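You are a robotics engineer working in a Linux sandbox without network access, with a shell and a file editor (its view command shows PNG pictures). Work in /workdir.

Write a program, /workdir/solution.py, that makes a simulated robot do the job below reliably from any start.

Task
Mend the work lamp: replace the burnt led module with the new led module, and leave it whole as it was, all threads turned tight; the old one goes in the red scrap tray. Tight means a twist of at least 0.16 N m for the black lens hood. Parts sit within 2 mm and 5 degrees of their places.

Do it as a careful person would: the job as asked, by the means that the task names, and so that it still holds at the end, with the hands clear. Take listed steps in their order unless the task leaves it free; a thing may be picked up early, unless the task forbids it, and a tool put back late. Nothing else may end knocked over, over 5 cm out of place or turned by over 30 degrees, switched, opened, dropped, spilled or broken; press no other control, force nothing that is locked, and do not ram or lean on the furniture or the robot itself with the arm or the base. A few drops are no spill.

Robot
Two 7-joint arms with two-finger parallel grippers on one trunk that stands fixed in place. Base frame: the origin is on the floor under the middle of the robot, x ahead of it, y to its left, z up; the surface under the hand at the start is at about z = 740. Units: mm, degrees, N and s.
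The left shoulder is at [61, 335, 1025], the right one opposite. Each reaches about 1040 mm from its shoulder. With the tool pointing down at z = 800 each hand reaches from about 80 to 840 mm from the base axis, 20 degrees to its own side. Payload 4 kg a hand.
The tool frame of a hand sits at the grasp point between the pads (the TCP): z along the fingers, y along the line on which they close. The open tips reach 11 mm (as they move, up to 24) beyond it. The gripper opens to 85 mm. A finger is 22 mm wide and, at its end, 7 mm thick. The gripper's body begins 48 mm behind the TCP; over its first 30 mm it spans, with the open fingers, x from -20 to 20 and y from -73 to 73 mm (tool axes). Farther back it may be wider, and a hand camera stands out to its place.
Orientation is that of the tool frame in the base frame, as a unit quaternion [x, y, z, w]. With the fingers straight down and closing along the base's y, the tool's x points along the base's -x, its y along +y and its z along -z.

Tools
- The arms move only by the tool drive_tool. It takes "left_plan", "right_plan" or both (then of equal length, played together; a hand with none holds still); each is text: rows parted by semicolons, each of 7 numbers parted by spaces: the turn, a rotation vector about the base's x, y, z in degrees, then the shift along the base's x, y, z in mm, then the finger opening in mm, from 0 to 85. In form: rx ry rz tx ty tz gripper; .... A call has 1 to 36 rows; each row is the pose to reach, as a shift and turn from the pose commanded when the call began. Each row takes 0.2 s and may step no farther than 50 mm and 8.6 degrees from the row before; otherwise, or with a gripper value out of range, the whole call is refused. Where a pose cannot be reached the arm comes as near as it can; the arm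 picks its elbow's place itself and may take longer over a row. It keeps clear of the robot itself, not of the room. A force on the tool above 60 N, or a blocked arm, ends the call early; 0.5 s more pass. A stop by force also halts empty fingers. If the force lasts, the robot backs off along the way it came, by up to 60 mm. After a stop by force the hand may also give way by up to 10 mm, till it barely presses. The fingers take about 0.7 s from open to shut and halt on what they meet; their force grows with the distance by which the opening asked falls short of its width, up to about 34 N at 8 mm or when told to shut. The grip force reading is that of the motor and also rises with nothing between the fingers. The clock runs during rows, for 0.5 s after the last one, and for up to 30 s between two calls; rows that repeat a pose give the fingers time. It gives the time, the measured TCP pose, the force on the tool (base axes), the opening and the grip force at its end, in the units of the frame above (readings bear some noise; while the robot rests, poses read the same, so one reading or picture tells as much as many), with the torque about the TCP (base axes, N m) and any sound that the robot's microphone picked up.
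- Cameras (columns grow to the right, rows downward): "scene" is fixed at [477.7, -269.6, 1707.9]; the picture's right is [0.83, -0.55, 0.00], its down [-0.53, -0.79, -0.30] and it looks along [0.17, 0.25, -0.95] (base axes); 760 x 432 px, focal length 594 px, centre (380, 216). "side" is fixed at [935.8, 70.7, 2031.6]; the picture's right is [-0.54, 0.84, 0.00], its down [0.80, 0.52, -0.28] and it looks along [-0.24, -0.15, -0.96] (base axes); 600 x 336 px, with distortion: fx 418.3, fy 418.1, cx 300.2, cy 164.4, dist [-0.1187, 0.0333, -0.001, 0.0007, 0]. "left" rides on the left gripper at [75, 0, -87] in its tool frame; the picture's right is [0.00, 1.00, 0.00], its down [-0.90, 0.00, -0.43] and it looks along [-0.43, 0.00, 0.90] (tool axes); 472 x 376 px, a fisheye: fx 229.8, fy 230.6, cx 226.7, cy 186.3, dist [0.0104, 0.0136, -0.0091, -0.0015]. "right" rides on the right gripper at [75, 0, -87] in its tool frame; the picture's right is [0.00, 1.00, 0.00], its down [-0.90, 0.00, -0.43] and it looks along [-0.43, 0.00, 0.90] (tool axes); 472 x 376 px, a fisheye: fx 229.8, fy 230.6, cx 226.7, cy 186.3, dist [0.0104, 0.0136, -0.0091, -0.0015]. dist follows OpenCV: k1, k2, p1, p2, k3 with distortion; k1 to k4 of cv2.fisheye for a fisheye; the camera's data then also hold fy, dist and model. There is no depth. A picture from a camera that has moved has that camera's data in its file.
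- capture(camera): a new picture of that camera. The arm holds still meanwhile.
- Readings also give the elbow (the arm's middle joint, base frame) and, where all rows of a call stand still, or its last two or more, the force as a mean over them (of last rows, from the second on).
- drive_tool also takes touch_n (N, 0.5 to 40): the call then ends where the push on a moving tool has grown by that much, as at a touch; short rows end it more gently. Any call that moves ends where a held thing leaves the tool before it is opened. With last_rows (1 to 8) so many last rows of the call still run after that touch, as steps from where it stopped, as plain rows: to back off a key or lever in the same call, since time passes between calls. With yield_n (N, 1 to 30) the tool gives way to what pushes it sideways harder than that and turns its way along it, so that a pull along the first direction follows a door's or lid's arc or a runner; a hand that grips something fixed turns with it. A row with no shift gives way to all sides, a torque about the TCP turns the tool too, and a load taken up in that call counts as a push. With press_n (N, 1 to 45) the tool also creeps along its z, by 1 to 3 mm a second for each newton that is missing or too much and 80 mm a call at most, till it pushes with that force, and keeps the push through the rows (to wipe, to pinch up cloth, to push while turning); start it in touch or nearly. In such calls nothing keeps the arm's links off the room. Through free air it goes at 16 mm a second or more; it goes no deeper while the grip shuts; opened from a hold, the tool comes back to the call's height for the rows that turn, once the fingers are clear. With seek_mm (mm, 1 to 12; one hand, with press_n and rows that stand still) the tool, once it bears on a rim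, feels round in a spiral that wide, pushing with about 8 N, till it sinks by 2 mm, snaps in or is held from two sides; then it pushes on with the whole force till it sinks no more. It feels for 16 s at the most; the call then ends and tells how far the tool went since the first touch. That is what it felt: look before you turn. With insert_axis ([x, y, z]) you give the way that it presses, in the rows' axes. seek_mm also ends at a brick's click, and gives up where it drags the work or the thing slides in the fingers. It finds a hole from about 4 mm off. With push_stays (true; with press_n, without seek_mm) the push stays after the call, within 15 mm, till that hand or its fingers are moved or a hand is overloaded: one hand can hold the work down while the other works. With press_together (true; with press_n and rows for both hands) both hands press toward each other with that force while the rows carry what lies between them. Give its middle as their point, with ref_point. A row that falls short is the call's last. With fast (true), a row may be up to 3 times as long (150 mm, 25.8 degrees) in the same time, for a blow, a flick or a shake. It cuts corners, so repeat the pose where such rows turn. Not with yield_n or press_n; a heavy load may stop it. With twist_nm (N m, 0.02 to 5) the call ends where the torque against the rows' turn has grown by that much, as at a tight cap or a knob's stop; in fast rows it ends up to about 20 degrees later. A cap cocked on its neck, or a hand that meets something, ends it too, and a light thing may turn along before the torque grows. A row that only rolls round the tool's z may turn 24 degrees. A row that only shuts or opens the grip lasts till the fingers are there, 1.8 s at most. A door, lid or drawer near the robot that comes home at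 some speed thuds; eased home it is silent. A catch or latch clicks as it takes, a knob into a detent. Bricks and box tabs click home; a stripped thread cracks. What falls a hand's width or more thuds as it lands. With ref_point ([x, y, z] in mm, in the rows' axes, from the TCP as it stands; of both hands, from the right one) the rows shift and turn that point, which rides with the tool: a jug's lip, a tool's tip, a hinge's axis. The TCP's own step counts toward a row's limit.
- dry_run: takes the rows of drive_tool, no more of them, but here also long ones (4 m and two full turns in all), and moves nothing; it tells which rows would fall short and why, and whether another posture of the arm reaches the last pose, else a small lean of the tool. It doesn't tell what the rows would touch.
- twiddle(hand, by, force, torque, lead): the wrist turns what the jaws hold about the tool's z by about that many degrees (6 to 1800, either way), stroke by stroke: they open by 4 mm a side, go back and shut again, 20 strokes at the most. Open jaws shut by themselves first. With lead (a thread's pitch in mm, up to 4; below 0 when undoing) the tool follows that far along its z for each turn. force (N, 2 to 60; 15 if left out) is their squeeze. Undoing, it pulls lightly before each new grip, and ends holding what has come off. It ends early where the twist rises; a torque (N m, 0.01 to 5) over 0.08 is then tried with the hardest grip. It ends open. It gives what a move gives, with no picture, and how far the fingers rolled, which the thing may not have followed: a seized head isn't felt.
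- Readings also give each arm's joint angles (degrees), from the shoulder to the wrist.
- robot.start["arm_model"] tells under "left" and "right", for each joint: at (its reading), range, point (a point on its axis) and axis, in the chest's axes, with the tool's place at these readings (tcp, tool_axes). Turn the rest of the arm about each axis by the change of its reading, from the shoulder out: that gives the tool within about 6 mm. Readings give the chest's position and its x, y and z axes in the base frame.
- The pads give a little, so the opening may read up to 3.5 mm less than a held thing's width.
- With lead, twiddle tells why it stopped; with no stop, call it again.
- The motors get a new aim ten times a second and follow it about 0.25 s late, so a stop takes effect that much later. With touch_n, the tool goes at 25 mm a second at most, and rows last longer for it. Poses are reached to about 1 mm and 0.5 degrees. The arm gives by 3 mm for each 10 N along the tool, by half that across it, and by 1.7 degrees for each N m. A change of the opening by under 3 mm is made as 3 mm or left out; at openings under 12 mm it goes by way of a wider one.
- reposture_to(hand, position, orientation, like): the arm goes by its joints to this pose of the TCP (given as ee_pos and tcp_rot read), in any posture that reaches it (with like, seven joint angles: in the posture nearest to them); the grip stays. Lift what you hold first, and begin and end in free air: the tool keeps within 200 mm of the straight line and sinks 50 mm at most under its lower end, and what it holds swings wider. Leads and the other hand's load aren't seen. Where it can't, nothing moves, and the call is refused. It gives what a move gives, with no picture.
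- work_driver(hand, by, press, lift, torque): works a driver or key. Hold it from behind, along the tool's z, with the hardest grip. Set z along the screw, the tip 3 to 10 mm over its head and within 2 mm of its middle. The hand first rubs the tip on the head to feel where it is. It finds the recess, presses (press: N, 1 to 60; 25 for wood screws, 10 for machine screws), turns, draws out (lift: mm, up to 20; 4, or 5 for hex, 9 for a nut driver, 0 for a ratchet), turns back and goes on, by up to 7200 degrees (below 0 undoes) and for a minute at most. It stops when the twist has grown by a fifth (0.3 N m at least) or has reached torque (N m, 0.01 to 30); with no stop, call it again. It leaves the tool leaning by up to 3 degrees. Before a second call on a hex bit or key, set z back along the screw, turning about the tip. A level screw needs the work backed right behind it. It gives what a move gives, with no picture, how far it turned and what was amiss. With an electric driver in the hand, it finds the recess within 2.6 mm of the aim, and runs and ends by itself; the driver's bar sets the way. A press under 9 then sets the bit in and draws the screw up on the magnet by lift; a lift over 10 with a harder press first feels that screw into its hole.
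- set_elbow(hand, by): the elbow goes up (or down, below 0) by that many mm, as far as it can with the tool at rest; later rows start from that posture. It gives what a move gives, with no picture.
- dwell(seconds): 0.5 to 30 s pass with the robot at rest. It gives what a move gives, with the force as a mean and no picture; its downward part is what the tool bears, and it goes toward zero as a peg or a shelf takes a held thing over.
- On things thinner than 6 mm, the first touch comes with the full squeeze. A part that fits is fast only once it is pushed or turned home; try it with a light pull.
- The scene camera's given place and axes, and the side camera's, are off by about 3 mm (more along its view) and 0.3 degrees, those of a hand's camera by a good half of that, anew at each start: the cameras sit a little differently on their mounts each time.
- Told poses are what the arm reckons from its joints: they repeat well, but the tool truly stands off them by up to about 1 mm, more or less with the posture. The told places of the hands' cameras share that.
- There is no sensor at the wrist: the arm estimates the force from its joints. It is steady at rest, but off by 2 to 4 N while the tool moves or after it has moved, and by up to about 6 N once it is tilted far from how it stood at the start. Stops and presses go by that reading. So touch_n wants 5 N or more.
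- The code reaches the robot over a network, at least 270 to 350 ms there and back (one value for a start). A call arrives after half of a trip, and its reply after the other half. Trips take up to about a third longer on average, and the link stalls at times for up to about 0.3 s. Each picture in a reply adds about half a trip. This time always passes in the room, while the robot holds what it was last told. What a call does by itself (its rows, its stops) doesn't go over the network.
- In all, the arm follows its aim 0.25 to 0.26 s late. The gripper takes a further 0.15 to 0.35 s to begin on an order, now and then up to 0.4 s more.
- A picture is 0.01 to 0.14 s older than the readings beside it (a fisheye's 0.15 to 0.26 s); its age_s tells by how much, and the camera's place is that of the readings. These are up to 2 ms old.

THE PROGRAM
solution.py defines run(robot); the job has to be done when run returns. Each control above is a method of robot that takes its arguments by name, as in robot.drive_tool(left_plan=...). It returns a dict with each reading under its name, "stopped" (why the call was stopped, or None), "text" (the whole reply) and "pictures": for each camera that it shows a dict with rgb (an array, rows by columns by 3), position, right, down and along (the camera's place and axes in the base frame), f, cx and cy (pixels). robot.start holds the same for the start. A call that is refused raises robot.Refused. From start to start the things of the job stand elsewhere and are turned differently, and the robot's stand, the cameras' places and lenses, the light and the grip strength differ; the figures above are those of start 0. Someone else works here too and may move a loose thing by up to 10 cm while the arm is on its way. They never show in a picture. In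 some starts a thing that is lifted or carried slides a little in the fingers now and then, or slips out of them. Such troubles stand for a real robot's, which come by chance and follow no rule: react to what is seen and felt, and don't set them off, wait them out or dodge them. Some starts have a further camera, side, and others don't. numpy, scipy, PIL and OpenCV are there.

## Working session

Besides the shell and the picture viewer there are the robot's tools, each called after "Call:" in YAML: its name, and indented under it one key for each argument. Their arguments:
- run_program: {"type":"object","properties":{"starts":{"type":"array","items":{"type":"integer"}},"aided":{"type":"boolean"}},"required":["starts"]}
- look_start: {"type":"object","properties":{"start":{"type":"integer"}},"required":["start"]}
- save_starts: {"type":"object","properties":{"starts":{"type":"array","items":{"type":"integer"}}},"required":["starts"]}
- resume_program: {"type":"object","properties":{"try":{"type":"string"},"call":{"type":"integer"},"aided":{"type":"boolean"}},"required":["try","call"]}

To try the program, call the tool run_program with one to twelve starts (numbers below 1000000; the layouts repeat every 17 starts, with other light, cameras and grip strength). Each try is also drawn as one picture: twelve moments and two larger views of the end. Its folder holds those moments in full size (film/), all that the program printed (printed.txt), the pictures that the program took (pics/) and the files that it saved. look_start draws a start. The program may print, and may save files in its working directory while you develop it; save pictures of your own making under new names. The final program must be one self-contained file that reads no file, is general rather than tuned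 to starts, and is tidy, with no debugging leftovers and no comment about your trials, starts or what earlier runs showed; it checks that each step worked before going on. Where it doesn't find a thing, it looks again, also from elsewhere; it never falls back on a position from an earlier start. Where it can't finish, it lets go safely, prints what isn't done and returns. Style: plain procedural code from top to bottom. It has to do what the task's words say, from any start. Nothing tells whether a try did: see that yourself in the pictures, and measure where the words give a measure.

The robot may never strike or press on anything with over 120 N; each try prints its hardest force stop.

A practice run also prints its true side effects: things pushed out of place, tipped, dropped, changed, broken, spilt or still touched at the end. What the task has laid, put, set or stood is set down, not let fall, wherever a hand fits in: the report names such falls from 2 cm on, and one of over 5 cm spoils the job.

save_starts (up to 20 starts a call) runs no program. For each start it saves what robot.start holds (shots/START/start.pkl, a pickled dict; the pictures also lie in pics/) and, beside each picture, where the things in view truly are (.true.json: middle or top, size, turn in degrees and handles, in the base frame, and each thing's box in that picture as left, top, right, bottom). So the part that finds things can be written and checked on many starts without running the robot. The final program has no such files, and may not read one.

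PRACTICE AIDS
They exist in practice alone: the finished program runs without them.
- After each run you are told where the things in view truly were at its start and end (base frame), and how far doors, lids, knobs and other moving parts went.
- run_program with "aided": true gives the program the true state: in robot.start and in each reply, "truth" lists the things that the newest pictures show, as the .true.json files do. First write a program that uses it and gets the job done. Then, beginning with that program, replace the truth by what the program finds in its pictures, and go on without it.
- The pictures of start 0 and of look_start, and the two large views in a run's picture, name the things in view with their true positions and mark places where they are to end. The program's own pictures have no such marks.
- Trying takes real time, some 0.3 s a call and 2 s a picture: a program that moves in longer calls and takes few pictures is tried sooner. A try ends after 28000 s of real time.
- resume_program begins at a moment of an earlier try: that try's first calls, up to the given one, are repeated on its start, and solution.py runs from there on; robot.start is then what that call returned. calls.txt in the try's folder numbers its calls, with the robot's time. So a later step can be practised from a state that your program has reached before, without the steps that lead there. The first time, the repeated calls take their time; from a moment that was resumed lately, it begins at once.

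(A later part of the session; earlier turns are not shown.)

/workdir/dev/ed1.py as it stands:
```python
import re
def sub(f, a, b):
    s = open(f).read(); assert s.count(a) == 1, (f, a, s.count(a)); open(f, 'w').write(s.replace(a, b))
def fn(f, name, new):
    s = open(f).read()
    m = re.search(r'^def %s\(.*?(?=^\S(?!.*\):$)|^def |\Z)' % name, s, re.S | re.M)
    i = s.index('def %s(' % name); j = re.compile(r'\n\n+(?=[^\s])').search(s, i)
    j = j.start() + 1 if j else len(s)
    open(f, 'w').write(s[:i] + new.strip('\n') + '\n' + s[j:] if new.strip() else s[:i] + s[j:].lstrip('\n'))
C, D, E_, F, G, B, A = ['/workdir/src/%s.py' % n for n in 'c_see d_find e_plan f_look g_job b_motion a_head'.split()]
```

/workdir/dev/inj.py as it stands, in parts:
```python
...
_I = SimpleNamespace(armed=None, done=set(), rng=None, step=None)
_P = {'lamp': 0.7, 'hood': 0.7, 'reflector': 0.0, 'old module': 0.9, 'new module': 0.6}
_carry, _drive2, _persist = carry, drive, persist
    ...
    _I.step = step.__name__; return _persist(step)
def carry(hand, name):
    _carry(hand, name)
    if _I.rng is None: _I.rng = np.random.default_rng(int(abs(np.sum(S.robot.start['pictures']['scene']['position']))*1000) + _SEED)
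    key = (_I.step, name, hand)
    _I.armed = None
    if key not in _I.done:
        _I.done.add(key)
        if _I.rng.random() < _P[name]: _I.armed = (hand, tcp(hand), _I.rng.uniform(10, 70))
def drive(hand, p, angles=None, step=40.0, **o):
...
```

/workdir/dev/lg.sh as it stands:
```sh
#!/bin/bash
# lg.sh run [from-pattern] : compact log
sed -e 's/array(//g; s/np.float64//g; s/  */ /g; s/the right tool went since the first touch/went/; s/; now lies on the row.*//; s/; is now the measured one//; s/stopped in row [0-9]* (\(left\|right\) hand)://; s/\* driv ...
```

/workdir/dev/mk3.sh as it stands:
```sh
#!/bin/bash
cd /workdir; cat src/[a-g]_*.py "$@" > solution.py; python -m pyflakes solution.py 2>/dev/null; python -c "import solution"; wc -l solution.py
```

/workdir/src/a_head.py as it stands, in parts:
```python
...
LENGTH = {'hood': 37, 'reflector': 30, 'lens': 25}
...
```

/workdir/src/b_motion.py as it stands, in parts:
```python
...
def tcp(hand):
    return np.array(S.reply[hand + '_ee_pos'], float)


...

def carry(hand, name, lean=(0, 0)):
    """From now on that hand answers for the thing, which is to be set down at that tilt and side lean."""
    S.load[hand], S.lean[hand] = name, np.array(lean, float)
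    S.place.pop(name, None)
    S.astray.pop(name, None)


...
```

```bash
cd /workdir/dev; python - <<'EOF'
from ed1 import *
sub('inj.py', "_P = {'lamp': 0.7, 'hood': 0.7, 'reflector': 0.0, 'old module': 0.9, 'new module': 0.6}", "_P = {'lamp': 0.2, 'hood': 0.7, 'reflector': 0.7, 'lens': 0.2, 'old module': 0.4, 'new module': 0.2}")
sub('inj.py', "def carry(hand, name):\n    _carry(hand, name)", "def carry(hand, name, lean=(0, 0)):\n    _carry(hand, name, lean)")
sub('inj.py', "_I.rng.uniform(10, 70)", "_I.rng.uniform(10, 70) if name not in LENGTH else _I.rng.uniform(40, 85) if tcp(hand)[2] > 800 else _I.rng.uniform(80, 190)")
EOF
cd ..; dev/mk3.sh dev/log.py dev/inj.py
```

```text
1611 solution.py
```

Call:
run_program:
  starts: [32,12,16,3,9,14]
  aided: true

```text
start 32: the program ran to its end; ended at 1833 s after 914 calls; force stops 0; side effects: none; picture: runs/050_start32/film.png
truly, at the start (base frame, mm): yellow lamp body middle [529.0, -22.0, 765.0], turned -102.0 degrees; reflector middle [522.0, -56.0, 797.0], turned -102.0 degrees; lens middle [522.0, -56.0, 818.0], turned -102.0 degrees; new led module middle [631.0, -341.0, 750.0], turned 177.0 degrees; black lens hood middle [522.0, -56.0, 801.0], turned -102.0 degrees; burnt led module middle [522.0, -56.0, 788.0], turned -102.0 degrees; scrap tray top [561.0, 134.0, 744.0], turned -88.0 degrees; red scrap tray middle [561.0, 134.0, 754.0], turned -88.0 degrees; work lamp leaflet middle [815.0, -344.0, 873.0], turned -100.0 degrees; returns carton middle [865.0, 270.0, 795.0], turned -84.0 degrees
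truly, at the end (base frame, mm): yellow lamp body middle [521.0, -79.0, 765.0], turned -100.0 degrees; reflector middle [376.0, -140.0, 755.0], turned -134.0 degrees; lens middle [362.0, -43.0, 752.0], turned -100.0 degrees; new led module middle [515.0, -112.0, 788.0], turned -100.0 degrees; black lens hood middle [400.0, -248.0, 758.0], turned -11.0 degrees; burnt led module middle [571.0, 155.0, 754.0], turned -74.0 degrees; scrap tray top [559.0, 144.0, 744.0], turned -91.0 degrees; work lamp leaflet middle [815.0, -344.0, 873.0], turned -100.0 degrees; red scrap tray middle [559.0, 144.0, 754.0], turned -91.0 degrees
truly, parts that move: light switch rocker turns from -7 (shut) to 7 (open) degrees: 7 at the start, 7 to 7 on the way, 7 at the end
Trouble: the hood slipped out of the right hand.
Trouble: the hood slipped out of the left hand.
Trouble: the reflector slipped out of the right hand.
Trouble: the reflector slipped out of the right hand.
Trouble: the new module is not in its socket.
Trouble: the reflector slipped out of the right hand.
Trouble: the reflector is no longer where it was.
Trouble: the lens is no longer where it was.
Trouble: the lens is no longer where it was.
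Trouble: the socket shows: loose module; expected: new module.
Trouble: the socket shows: loose module; expected: new module.
Trouble: the socket shows: loose module; expected: new module.
Stopped: too many attempts.
Not done: put back reflector, put back hood, put back lamp.

start 12: the program ran to its end; ended at 405 s after 175 calls; force stops 0; side effects: none; picture: runs/050_start12/film.png
truly, at the start (base frame, mm): yellow lamp body middle [501.0, -2.0, 765.0], turned -91.0 degrees; reflector middle [500.0, -36.0, 797.0], turned -91.0 degrees; lens middle [500.0, -36.0, 818.0], turned -91.0 degrees; new led module middle [480.0, -205.0, 750.0], turned -57.0 degrees; black lens hood middle [500.0, -36.0, 801.0], turned -91.0 degrees; burnt led module middle [500.0, -36.0, 788.0], turned -91.0 degrees; scrap tray top [624.0, 236.0, 744.0], turned -115.0 degrees; red scrap tray middle [624.0, 236.0, 754.0], turned -115.0 degrees; work lamp leaflet middle [779.0, -95.0, 873.0], turned -78.0 degrees
truly, at the end (base frame, mm): yellow lamp body middle [504.0, -1.0, 765.0], turned -91.0 degrees; reflector middle [521.0, -428.0, 755.0], turned -90.0 degrees; lens middle [520.0, -428.0, 776.0], turned -91.0 degrees; new led module middle [480.0, -205.0, 750.0], turned -57.0 degrees; black lens hood middle [424.0, -295.0, 758.0], turned -39.0 degrees; burnt led module middle [503.0, -35.0, 788.0], turned -91.0 degrees; scrap tray top [624.0, 236.0, 744.0], turned -115.0 degrees; red scrap tray middle [624.0, 236.0, 754.0], turned -115.0 degrees
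Trouble: the hood slipped out of the right hand.
Trouble: the reflector slipped out of the right hand.
Trouble: the right hand cannot look at [1013. -304.].
Trouble: the right hand cannot look at [1013. -304.].
Trouble: the right hand cannot look at [1013. -304.].
Trouble: the right hand cannot look at [1013. -304.].
Trouble: the right hand cannot look at [1013. -304.].
Trouble: the right hand cannot look at [1013. -304.].
Stopped: too many attempts.
Not done: take off reflector, scrap old module, plug in new module, put back reflector, put back hood, put back lamp.

start 16: the program ran to its end; ended at 1411 s after 743 calls; force stops 0; side effects: none; picture: runs/050_start16/film.png
truly, at the start (base frame, mm): yellow lamp body middle [597.0, 84.0, 765.0], turned -106.0 degrees; reflector middle [588.0, 52.0, 797.0], turned -106.0 degrees; lens middle [588.0, 52.0, 818.0], turned -106.0 degrees; new led module middle [501.0, -67.0, 750.0], turned 130.0 degrees; black lens hood middle [588.0, 52.0, 801.0], turned -106.0 degrees; burnt led module middle [588.0, 52.0, 788.0], turned -106.0 degrees; scrap tray top [502.0, 267.0, 744.0], turned -88.0 degrees; red scrap tray middle [502.0, 267.0, 754.0], turned -88.0 degrees; work lamp leaflet middle [777.0, 57.0, 873.0], turned -84.0 degrees
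truly, at the end (base frame, mm): yellow lamp body middle [565.0, 51.0, 765.0], turned -106.0 degrees; reflector middle [556.0, 18.0, 797.0], turned -108.0 degrees; lens middle [555.0, 18.0, 818.0], turned -109.0 degrees; new led module middle [555.0, 19.0, 788.0], turned 74.0 degrees; black lens hood middle [412.0, -71.0, 758.0], turned 15.0 degrees; burnt led module middle [516.0, 271.0, 754.0], turned 117.0 degrees; scrap tray top [502.0, 267.0, 744.0], turned -88.0 degrees; red scrap tray middle [502.0, 267.0, 754.0], turned -88.0 degrees; returns carton middle [865.0, 470.0, 795.0], turned -84.0 degrees
Trouble: the hood slipped out of the right hand.
Trouble: the new module is not in its socket.
Trouble: the reflector slipped out of the right hand.
Trouble: the hood slipped out of the right hand.
Trouble: the hood slipped out of the left hand.
Trouble: the right hand cannot look at [941. -95.].
Trouble: the right hand cannot look at [941. -95.].
Trouble: the right hand cannot look at [941. -95.].
Trouble: the right hand cannot look at [941. -95.].
Trouble: the right hand cannot look at [941. -95.].
Stopped: too many attempts.
Not done: put back hood, put back lamp.

start 3: the program ran to its end; ended at 540 s after 222 calls; force stops 0; side effects: none; picture: runs/050_start3/film.png
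truly, at the start (base frame, mm): yellow lamp body middle [555.0, -85.0, 765.0], turned -113.0 degrees; reflector middle [542.0, -117.0, 797.0], turned -113.0 degrees; lens middle [542.0, -117.0, 818.0], turned -113.0 degrees; new led module middle [421.0, -361.0, 750.0], turned 148.0 degrees; black lens hood middle [542.0, -117.0, 801.0], turned -113.0 degrees; burnt led module middle [542.0, -117.0, 788.0], turned -113.0 degrees; scrap tray top [448.0, 121.0, 744.0], turned -94.0 degrees; red scrap tray middle [448.0, 121.0, 754.0], turned -94.0 degrees; work lamp leaflet middle [766.0, -286.0, 873.0], turned -91.0 degrees
truly, at the end (base frame, mm): yellow lamp body middle [557.0, -85.0, 765.0], turned -112.0 degrees; reflector middle [401.0, -32.0, 755.0], turned -112.0 degrees; lens middle [401.0, -32.0, 776.0], turned -112.0 degrees; new led module middle [421.0, -361.0, 750.0], turned 148.0 degrees; black lens hood middle [389.0, -152.0, 758.0], turned -156.0 degrees; burnt led module middle [508.0, -94.0, 750.0], turned 146.0 degrees; scrap tray top [448.0, 121.0, 744.0], turned -94.0 degrees; work lamp leaflet middle [766.0, -286.0, 873.0], turned -91.0 degrees; red scrap tray middle [448.0, 121.0, 754.0], turned -94.0 degrees; returns carton middle [865.0, 370.0, 795.0], turned -84.0 degrees
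truly, parts that move: light switch rocker turns from -7 (shut) to 7 (open) degrees: 7 at the start, 7 to 7 on the way, 7 at the end
Trouble: the old module slipped out of the left hand.
Trouble: there is no room to take the old module.
Trouble: there is no room to take the old module.
Trouble: there is no room to take the old module.
Trouble: there is no room to take the old module.
Trouble: there is no room to take the old module.
Trouble: there is no room to take the old module.
Stopped: too many attempts.
Not done: scrap old module, plug in new module, put back reflector, put back hood, put back lamp.

start 9: the program ran to its end; ended at 400 s after 165 calls; force stops 0; side effects: none; picture: runs/050_start9/film.png
truly, at the start (base frame, mm): yellow lamp body middle [572.0, 31.0, 765.0], turned -79.0 degrees; reflector middle [578.0, -3.0, 797.0], turned -79.0 degrees; lens middle [578.0, -3.0, 818.0], turned -79.0 degrees; new led module middle [723.0, 22.0, 750.0], turned 34.0 degrees; black lens hood middle [578.0, -3.0, 801.0], turned -79.0 degrees; burnt led module middle [578.0, -3.0, 788.0], turned -79.0 degrees; scrap tray top [732.0, 173.0, 744.0], turned -70.0 degrees; red scrap tray middle [732.0, 173.0, 754.0], turned -70.0 degrees
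truly, at the end (base frame, mm): yellow lamp body middle [573.0, 33.0, 765.0], turned -79.0 degrees; reflector middle [565.0, -61.0, 762.0], turned 11.0 degrees; lens middle [532.0, -307.0, 752.0], turned -62.0 degrees; new led module middle [723.0, 22.0, 750.0], turned 34.0 degrees; black lens hood middle [532.0, -176.0, 758.0], turned -129.0 degrees; burnt led module middle [580.0, -1.0, 788.0], turned -79.0 degrees; scrap tray top [732.0, 173.0, 744.0], turned -70.0 degrees; red scrap tray middle [732.0, 173.0, 754.0], turned -70.0 degrees
Trouble: the reflector slipped out of the right hand.
Trouble: there is no room to take the reflector.
Trouble: the reflector is no longer where it was.
Trouble: the reflector is no longer where it was.
Trouble: the reflector is no longer where it was.
Trouble: the reflector is no longer where it was.
Trouble: the reflector is no longer where it was.
Stopped: too many attempts.
Not done: take off reflector, scrap old module, plug in new module, put back reflector, put back hood, put back lamp.

start 14: the program ran to its end; ended at 1458 s after 782 calls; force stops 0; side effects: none; picture: runs/050_start14/film.png
truly, at the start (base frame, mm): yellow lamp body middle [626.0, -148.0, 765.0], turned -102.0 degrees; reflector middle [618.0, -182.0, 797.0], turned -102.0 degrees; lens middle [618.0, -182.0, 818.0], turned -102.0 degrees; new led module middle [663.0, -304.0, 750.0], turned 154.0 degrees; black lens hood middle [618.0, -182.0, 801.0], turned -102.0 degrees; burnt led module middle [618.0, -182.0, 788.0], turned -102.0 degrees; scrap tray top [712.0, 146.0, 744.0], turned -51.0 degrees; work lamp leaflet middle [874.0, -286.0, 873.0], turned -76.0 degrees; red scrap tray middle [712.0, 146.0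, 754.0], turned -51.0 degrees
truly, at the end (base frame, mm): yellow lamp body middle [622.0, -145.0, 765.0], turned -81.0 degrees; reflector middle [460.0, -164.0, 755.0], turned -176.0 degrees; lens middle [460.0, -57.0, 752.0], turned -59.0 degrees; new led module middle [570.0, 50.0, 750.0], turned -110.0 degrees; black lens hood middle [497.0, -272.0, 758.0], turned -49.0 degrees; burnt led module middle [726.0, 150.0, 754.0], turned 110.0 degrees; scrap tray top [712.0, 146.0, 744.0], turned -51.0 degrees; red scrap tray middle [712.0, 146.0, 754.0], turned -51.0 degrees; work lamp leaflet middle [874.0, -286.0, 873.0], turned -76.0 degrees
Trouble: the hood slipped out of the right hand.
Trouble: the hood is no longer where it was.
Trouble: the reflector slipped out of the right hand.
Trouble: the reflector slipped out of the right hand.
Trouble: the reflector slipped out of the left hand.
Trouble: the new module does not show clearly.
Trouble: the new module does not show clearly.
Trouble: the new module does not show clearly.
Trouble: the new module does not show clearly.
Trouble: the new module does not show clearly.
Trouble: there is no room to take the new module.
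Trouble: the new module does not show clearly.
Stopped: too many attempts.
Not done: plug in new module, put back reflector, put back hood, put back lamp.
```

```bash
cd /workdir; cat > dev/tr.sh <<'EOF'
#!/bin/bash
# troubles with some context
/workdir/dev/lg.sh $1 | grep -e '!!' -e 'SLIP' -e search -e examine_part -e find_loose -e recover -e "${2:-zzzz}" | cut -c1-${W:-175}
EOF
chmod +x dev/tr.sh; for s in 12 16 9; do echo == $s; dev/tr.sh 050_start$s | awk '!seen[substr($0,14)]++' | head -32; done
```

```text
== 12
 200.1 #52 SLIP made right hood after 82 [ 481. -104. 874.] now ([486, -111, 758], -39, 0) lens ([502, -36, 819], -91, 0)
 200.1 #52 !! TROUBLE the hood slipped out of the right hand
 216.5 #58 recover hood
 230.7 #69 examine_part right hood -> ('upright', [ 486.7, -111.6, 0. ]), 'true', ([486, -111, 758], -39, 0))
 262.2 #86 examine_part right hood -> ('upright', [ 424.9, -296. , 0. ]), 'true', ([424, -295, 758], -39, 0))
 314.7 #116 !! TROUBLE the reflector slipped out of the right hand
 324.7 #121 recover reflector
 342.7 #136 examine_part right reflector -> ('upright', [ 438.3, -121.2, 0. ]), 'true', ([439, -121, 755], -90, 0))
 372.4 #153 examine_part right reflector -> ('upright', [ 522.8, -428.2, 0. ]), 'true', ([521, -428, 755], -90, 0))
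 372.4 #153 recover lens
 390.4 #163 search lens [1013.3 -304.4 0. ] true ([520, -428, 776], -91, 0)
 390.4 #163 !! TROUBLE the right hand cannot look at [1013. -304.]
== 16
 236.1 #78 SLIP made right hood after 83 [492. 35. 875.] now ([492, 35, 758], -100, 0) lens ([564, 39, 819], -106, 0)
 236.1 #78 !! TROUBLE the hood slipped out of the right hand
 253.3 #84 recover hood
 266.5 #95 examine_part right hood -> ('upright', [492.2, 34.6, 0. ]), 'true', ([492, 35, 758], -100, 0))
 295.4 #112 examine_part right hood -> ('upright', [411.7, 28.4, 0. ]), 'true', ([412, 29, 758], -100, 0))
 696.3 #340 !! TROUBLE the new module is not in its socket
 702.4 #342 recover new module
 707.1 #345 find_loose_module . [ 570. 70.8 -106.8] -> ([560.6, 39.9, 67.2]), ([516, 271, 754], 117, 90), ([561, 39, 791], 73, 2))
 998.6 #511 examine_part right reflector -> ('upright', [ 387.3, -103.6, 0. ]), 'true', ([388, -103, 755], -106, 0))
1015.6 #520 SLIP made right reflector after 93 [ 387. -104. 869.] now ([393, -95, 755], -107, 0) lens ([393, -96, 776], -107, 0)
1015.6 #520 !! TROUBLE the reflector slipped out of the right hand
1027.1 #525 recover reflector
1042.4 #536 examine_part right reflector -> ('upright', [392.8, -95.9, 0. ]), 'true', ([393, -95, 755], -107, 0))
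1084.9 #565 examine_part right reflector -> ('upright', [392.7, -95.7, 0. ]), 'true', ([393, -95, 755], -107, 0))
1143.0 #602 examine_part right hood -> ('upright', [411.9, 27.4, 0. ]), 'true', ([412, 27, 758], -99, 0))
1166.2 #614 SLIP made right hood after 161 [530. 19. 875.] now ([531, 18, 866], -108, 0) lens ([555, 18, 819], -109, 0)
1166.2 #614 !! TROUBLE the hood slipped out of the right hand
1176.9 #619 recover hood
1195.2 #634 examine_part right hood -> ('upside down', [463.5, 33. , 0. ]), 'true', ([531, 18, 866], -108, 0))
1251.2 #659 SLIP made left hood after 78 [430. 191. 943.] now ([415, 231, 758], -28, 180) lens ([555, 18, 818], -109, 0)
1251.2 #659 !! TROUBLE the hood slipped out of the left hand
1284.8 #680 examine_part right hood -> ('upside down', [413.7, 231. , 0. ]), 'true', ([415, 231, 758], -28, 180))
1373.1 #718 examine_part right hood -> ('upright', [410.3, -71.3, 0. ]), 'true', ([412, -71, 758], 15, 0))
1373.1 #718 recover lens
1399.0 #733 search lens [941.4 -95.4 0. ] true ([555, 18, 818], -109, 0)
1399.0 #733 !! TROUBLE the right hand cannot look at [941. -95.]
== 9
 232.1 #70 SLIP made right reflector after 74 [572. -47. 874.] now ([565, -61, 762], 11, 90) lens ([584, -189, 752], -61, 0)
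 232.1 #70 !! TROUBLE the reflector slipped out of the right hand
 241.9 #75 recover reflector
 258.6 #90 examine_part right reflector -> ('on its side', [565.4, -61.3, 100. ]), 'true', ([565, -61, 762], 11, 90))
 261.8 #93 !! TROUBLE there is no room to take the reflector
 267.4 #95 recover lens
 272.3 #98 examine_part right lens -> ('upright', [ 583.7, -188.4, 0. ]), 'true', ([584, -189, 752], -61, 0))
 297.2 #113 examine_part right lens -> ('upright', [ 531.7, -306.6, 0. ]), 'true', ([532, -307, 752], -62, 0))
 297.2 #113 recover reflector
 307.3 #118 examine_part right reflector -> ('on its side', [565.6, -61.5, 99.9]), 'true', ([565, -61, 762], 11, 90))
 313.1 #122 !! TROUBLE the reflector is no longer where it was
 327.0 #128 examine_part right reflector -> ('on its side', [565.6, -61.5, 100.3]), 'true', ([565, -61, 762], 11, 90))
 346.6 #138 examine_part right reflector -> ('on its side', [565.8, -61.4, 100.4]), 'true', ([565, -61, 762], 11, 90))
 365.9 #148 examine_part right reflector -> ('on its side', [565.5, -61.3, 99.8]), 'true', ([565, -61, 762], 11, 90))
 385.2 #158 examine_part right reflector -> ('on its side', [565.8, -61.6, 100.8]), 'true', ([565, -61, 762], 11, 90))
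```

```bash
cd /workdir; wc -l src/*.py; cat src/a_head.py src/b_motion.py
```

```text
   45 src/a_head.py
  243 src/b_motion.py
   71 src/c_see.py
  283 src/d_find.py
  118 src/e_plan.py
  148 src/f_look.py
  588 src/g_job.py
 1496 total
"""Mend the work lamp: open it, swap its LED module, scrap the old one and close it tight.

The right hand works from above; the left one holds the lamp, pulls the old module and turns
the new one upright.  Everything is found with the two hand cameras.  Units: mm, degrees, N.
"""
import itertools
from types import SimpleNamespace

import cv2
import numpy as np
from scipy import ndimage
from scipy.spatial.transform import Rotation

TABLE = 740.0
LID = TABLE + 42                            # top of the lamp's case and floor of its socket
TRAY_RIM = TABLE + 28
SOCKET, SWITCH = 34.0, -38.0                # from the lamp's middle, along it
BODY, PIN = 17.0, 5.0                       # a module's length, and how far its pins are off its axis
SIZE = {'lamp': (134, 58, 91), 'tray': (120, 90, 28), 'hood': (58, 58, 37), 'reflector': (44, 44, 49),
        'lens': (44, 44, 25), 'new module': (25, 20, 20), 'old module': (25, 20, 20)}
LENGTH = {'hood': 37, 'reflector': 30, 'lens': 25}
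GRIP_HEIGHT = {'hood': 27, 'reflector': 36, 'lens': 28}     # of the TCP over an upright part's foot
FOOT = {'reflector': LID, 'lens': LID + 24}                 # where they stand in the lamp

SHOULDER = {'left': np.array([61.0, 335.0, 1025.0]), 'right': np.array([61.0, -335.0, 1025.0])}
OTHER = {'left': 'right', 'right': 'left'}
REST = {'left': (490, 410, 1010), 'right': (490, -410, 1010)}
LOOKOUTS = {'left': [(580, 130, 1010), REST['left']], 'right': [(580, -140, 1010), REST['right']]}
CAMERA = np.array([75.0, 0.0, -87.0])       # in the tool frame, like the next two
WRIST = np.array([0.0, 0.0, -310.0])
HULL = np.array([(x * i, y * j, z) for x, y, z in ((20, 73, -48), (49, 50, -78), (50, 50, -140), (70, 70, -310))
                 for i in (-1, 0, 1) for j in (-1, 0, 1)] + [(95, -25, -70), (95, 25, -70)], float)
FINGERTIP, PAD = 23.8, 16.5                 # from the TCP to the fingers' ends, and to where they pinch
FOLDED, REACH = 280.0, 722.0                # shoulder to wrist
TRAVEL = 875.0                              # height at which a hand clears everything on the table
TURNS = (0, -45, 45, -90, 90, -135, 135)    # of a looking hand, from the middle of its wrist's travel
DOWN = Rotation.from_quat([0, 1, 0, 0])
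UP = np.array([0.0, 0.0, 1.0])

S = SimpleNamespace()                       # what the program knows at the moment


class Trouble(Exception):
    """A step could not be done."""


# ---------------------------------------------------------------- geometry

def unit(yaw):
    return np.array([np.cos(np.radians(yaw)), np.sin(np.radians(yaw)), 0.0])


def bearing(v):
    return np.degrees(np.arctan2(v[..., 1], v[..., 0]))


def wrap(angle, middle=0.0, period=360.0):
    return (angle - middle + period / 2) % period - period / 2 + middle


def at(p, z):
    return np.array([p[0], p[1], z], float)


def apart(p, q):
    return np.linalg.norm(np.asarray(p)[..., :2] - np.asarray(q)[..., :2], axis=-1)


def placed(pose, points):
    """Points of a thing that stands at pose (x, y, yaw), in the base frame; also for many poses."""
    points = np.asarray(points, float)
    pose = np.asarray(pose, float)
    x, y, yaw = np.moveaxis(pose, -1, 0).reshape((3,) + pose.shape[:-1] + (1,) * (points.ndim - 1))
    u, v, z = np.moveaxis(points, -1, 0)
    c, s = np.cos(np.radians(yaw)), np.sin(np.radians(yaw))
    return np.stack([x + c * u - s * v, y + s * u + c * v, z + 0 * x], -1)


def grid(centre, half, step, z):
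    x, y = np.meshgrid(*[c + np.arange(-half, half + step / 2, step) for c in centre[:2]], indexing='ij')
    return np.stack([x, y, np.full_like(x, z)], -1)


def socket(lamp, z=LID):
    return placed(lamp, (SOCKET, 0, z))


def attitude(yaw, tilt=0.0, side=0.0):
    """At yaw 0 the camera faces the robot; tilt leans the hand toward its camera, side across."""
    return Rotation.from_euler('ZYX', [yaw, -tilt, side], degrees=True) * DOWN


def midway(hand, p):
    """The yaw at which the wrist of a hand at p is in the middle of its travel."""
    return bearing(p - SHOULDER[hand]) + 180


def stretch(hand, p, angles):
    return np.linalg.norm(p + attitude(*angles).apply(WRIST) - SHOULDER[hand], axis=-1)


def leaning(hand, p, yaw):
    """Angles of a downward hand over p that leans toward its shoulder as far as reach demands."""
    across = np.radians(yaw - midway(hand, p))
    for lean in range(0, 27, 2):
        angles = (yaw, -lean * np.cos(across), lean * np.sin(across))
        if stretch(hand, at(p, TRAVEL), angles) < REACH:
            break
    return angles


def within_reach(hand, p):
    """The nearest point to p at which an upright hand can turn freely."""
    longest = np.sqrt((REACH - 20) ** 2 - (p[2] - WRIST[2] - SHOULDER[hand][2]) ** 2)
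    return p + max(0, apart(p, SHOULDER[hand]) - longest) * unit(midway(hand, p))


# ---------------------------------------------------------------- moving

def tcp(hand):
    return np.array(S.reply[hand + '_ee_pos'], float)


def tool(hand):
    return Rotation.from_quat(S.reply[hand + '_tcp_rot'])


def width(hand):
    return S.reply[hand + '_gripper_width']


def holds(hand):
    return width(hand) > S.opening[hand] + 2.5


def call(control, **arguments):
    S.reply = getattr(S.robot, control)(**arguments)
    S.snapped = S.snapped or 'snap' in S.reply['text']
    return S.reply


def take_bearings(hand):
    """Go on from the pose in which the hand really is."""
    S.aim[hand] = tcp(hand), tool(hand)
    if tool(hand).apply(UP)[2] < -0.9:
        roll = S.reply[hand + '_joint angles'][6] * (1 if hand == 'right' else -1)
        yaw, tilt, side = (tool(hand) * DOWN.inv()).as_euler('ZYX', degrees=True)
        S.angles[hand] = np.array([wrap(yaw, midway(hand, tcp(hand)) + roll), -tilt, side])


def check_load(hand):
    name = S.load[hand]
    if name and not holds(hand):
        S.load[hand] = None
        S.astray[name] = at(tcp(hand), 0)
        raise Trouble('the %s slipped out of the %s hand' % (name, hand))


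def drive(hand, p, angles=None, step=40.0, **options):
    """Move in a straight line; returns why the hand stopped short, or None."""
    p0, a0 = S.aim[hand][0], S.angles[hand]
    a1 = a0 if angles is None else np.append(angles, [0.0, 0.0])[:3]
    lag = (S.aim[hand][1] * attitude(*a0).inv()).as_rotvec(degrees=True)
    count = int(max(np.linalg.norm(p - p0) / step, (np.abs(a1 - a0).sum() + np.linalg.norm(lag)) / 7.5)) + 1
    for first in range(0, count, 20):
        origin, turned = S.aim[hand]
        rows = []
        for share in np.arange(first + 1, min(first + 20, count) + 1) / count:
            S.angles[hand] = a0 + (a1 - a0) * share
            S.aim[hand] = (p0 + (p - p0) * share,
                           Rotation.from_rotvec(lag * (1 - share), degrees=True) * attitude(*S.angles[hand]))
            turn = (S.aim[hand][1] * turned.inv()).as_rotvec(degrees=True)
            rows.append(' '.join('%.3f' % v for v in (*turn, *(S.aim[hand][0] - origin), S.opening[hand])))
        stopped = call('drive_tool', **{hand + '_plan': ';'.join(rows)}, **options)['stopped']
        if stopped:
            take_bearings(hand)
        check_load(hand)
        if stopped:
            return stopped
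    return None


def move(hand, p, angles=None, opening=None, within=1.5):
    """Move through free air and make sure that the hand got there."""
    p = np.array(p, float)
    angles = np.append(S.angles[hand] if angles is None else angles, [0.0, 0.0])[:3]
    if opening is not None:
        S.opening[hand] = opening
    for _ in range(5):
        stopped = drive(hand, p, angles, 18 if S.load[hand] else 40)
        if stopped and 'left the tool' not in stopped:
            raise Trouble('the %s hand was stopped on its way: %s' % (hand, stopped))
        miss = np.linalg.norm(tcp(hand) - p)
        skew = np.degrees((tool(hand) * attitude(*angles).inv()).magnitude())
        if miss < within and skew < max(0.3, 0.5 * within):
            return
        take_bearings(hand)
    if miss > 3 + within or skew > 3:
        raise Trouble('the %s hand does not reach %s' % (hand, np.round(p)))


def stand(hand, rows=1, **options):
    """Rows that stand still, to grip or to press."""
    return call('drive_tool', **{hand + '_plan': ';'.join(['0 0 0 0 0 0 %.1f' % S.opening[hand]] * rows)}, **options)


def press(hand, force, rows=2, **options):
    text = stand(hand, rows, press_n=force, **options)['text']
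    take_bearings(hand)
    check_load(hand)
    return text


def grip(hand, opening):
    S.opening[hand], S.load[hand] = opening, None
    stand(hand)


def grasp(hand, name, across=None):
    """Close on a thing of about that width; the thin reflector and the lens get a lighter grip."""
    opened, across = S.opening[hand], across or SIZE[name][1]
    grip(hand, across - 6 if name in ('reflector', 'lens') else 0)
    if not holds(hand) or abs(width(hand) - across) > 7:
        grip(hand, opened)
        raise Trouble('the %s hand did not get hold of the %s' % (hand, name))


def carry(hand, name, lean=(0, 0)):
    """From now on that hand answers for the thing, which is to be set down at that tilt and side lean."""
    S.load[hand], S.lean[hand] = name, np.array(lean, float)
    S.place.pop(name, None)
    S.astray.pop(name, None)


def rise(hand, z=TRAVEL):
    if tcp(hand)[2] < z - 4:
        move(hand, at(S.aim[hand][0], z), within=4)


def travel(hand, p, angles=None, opening=None, within=1.5):
    """Up, across and down to p; the hand makes large turns upright."""
    rise(hand)
    top = at(p, max(p[2], TRAVEL))
    if angles is not None and abs(angles[0] - S.angles[hand][0]) > 40:
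        for q, (yaw, *lean) in ((S.aim[hand][0], S.angles[hand]), (top, angles)):
            if np.linalg.norm(lean) > 1.5:
                move(hand, within_reach(hand, q), (yaw,), opening, within=4)
    if p[2] < TRAVEL - 2:
        move(hand, top, angles, opening, within=4)
    move(hand, p, angles, opening, within)


def withdraw(hand):
    """Draw a level hand back from the other one and turn it upright."""
    yaw, tilt, side = S.angles[hand]
    if max(tilt, abs(side)) > 50:
        back = -S.aim[hand][1].apply(UP)
        move(hand, S.aim[hand][0] + 130 * back + 20 * UP, within=4)
        move(hand, within_reach(hand, S.aim[hand][0] + 40 * back + 20 * UP), (yaw,), within=4)


def rest(hand):
    withdraw(hand)
    if hand == 'left' and S.holding:
        grip('left', 85)
        S.holding = False
    if np.linalg.norm(tcp(hand) - REST[hand]) > 20:
        travel(hand, np.array(REST[hand]), (90,), None if S.load[hand] else 85, within=4)
    first, second, third, *others = S.reply[hand + '_joint angles']
    if second < 0:
        # Turned over at the shoulder, the arm would soon run into a joint's stop.
        call('reposture_to', hand=hand, position=list(tcp(hand)), orientation=list(tool(hand).as_quat()),
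             like=[wrap(first + 180), -second, wrap(third + 180), *others])
        take_bearings(hand)


def touch(hand, p, force=7.0):
    """Go slowly toward p; True if the hand met something on the way."""
    return drive(hand, np.array(p, float), step=4.0, touch_n=force) is not None


def reach_down(hand, p):
    """Lower the open hand round a thing."""
    if touch(hand, p, 8) and tcp(hand)[2] > p[2] + 2.5:
        raise Trouble('the %s hand met something on its way down' % hand)
    if np.linalg.norm(tcp(hand) - p) > 1:
        move(hand, p, within=1)
```

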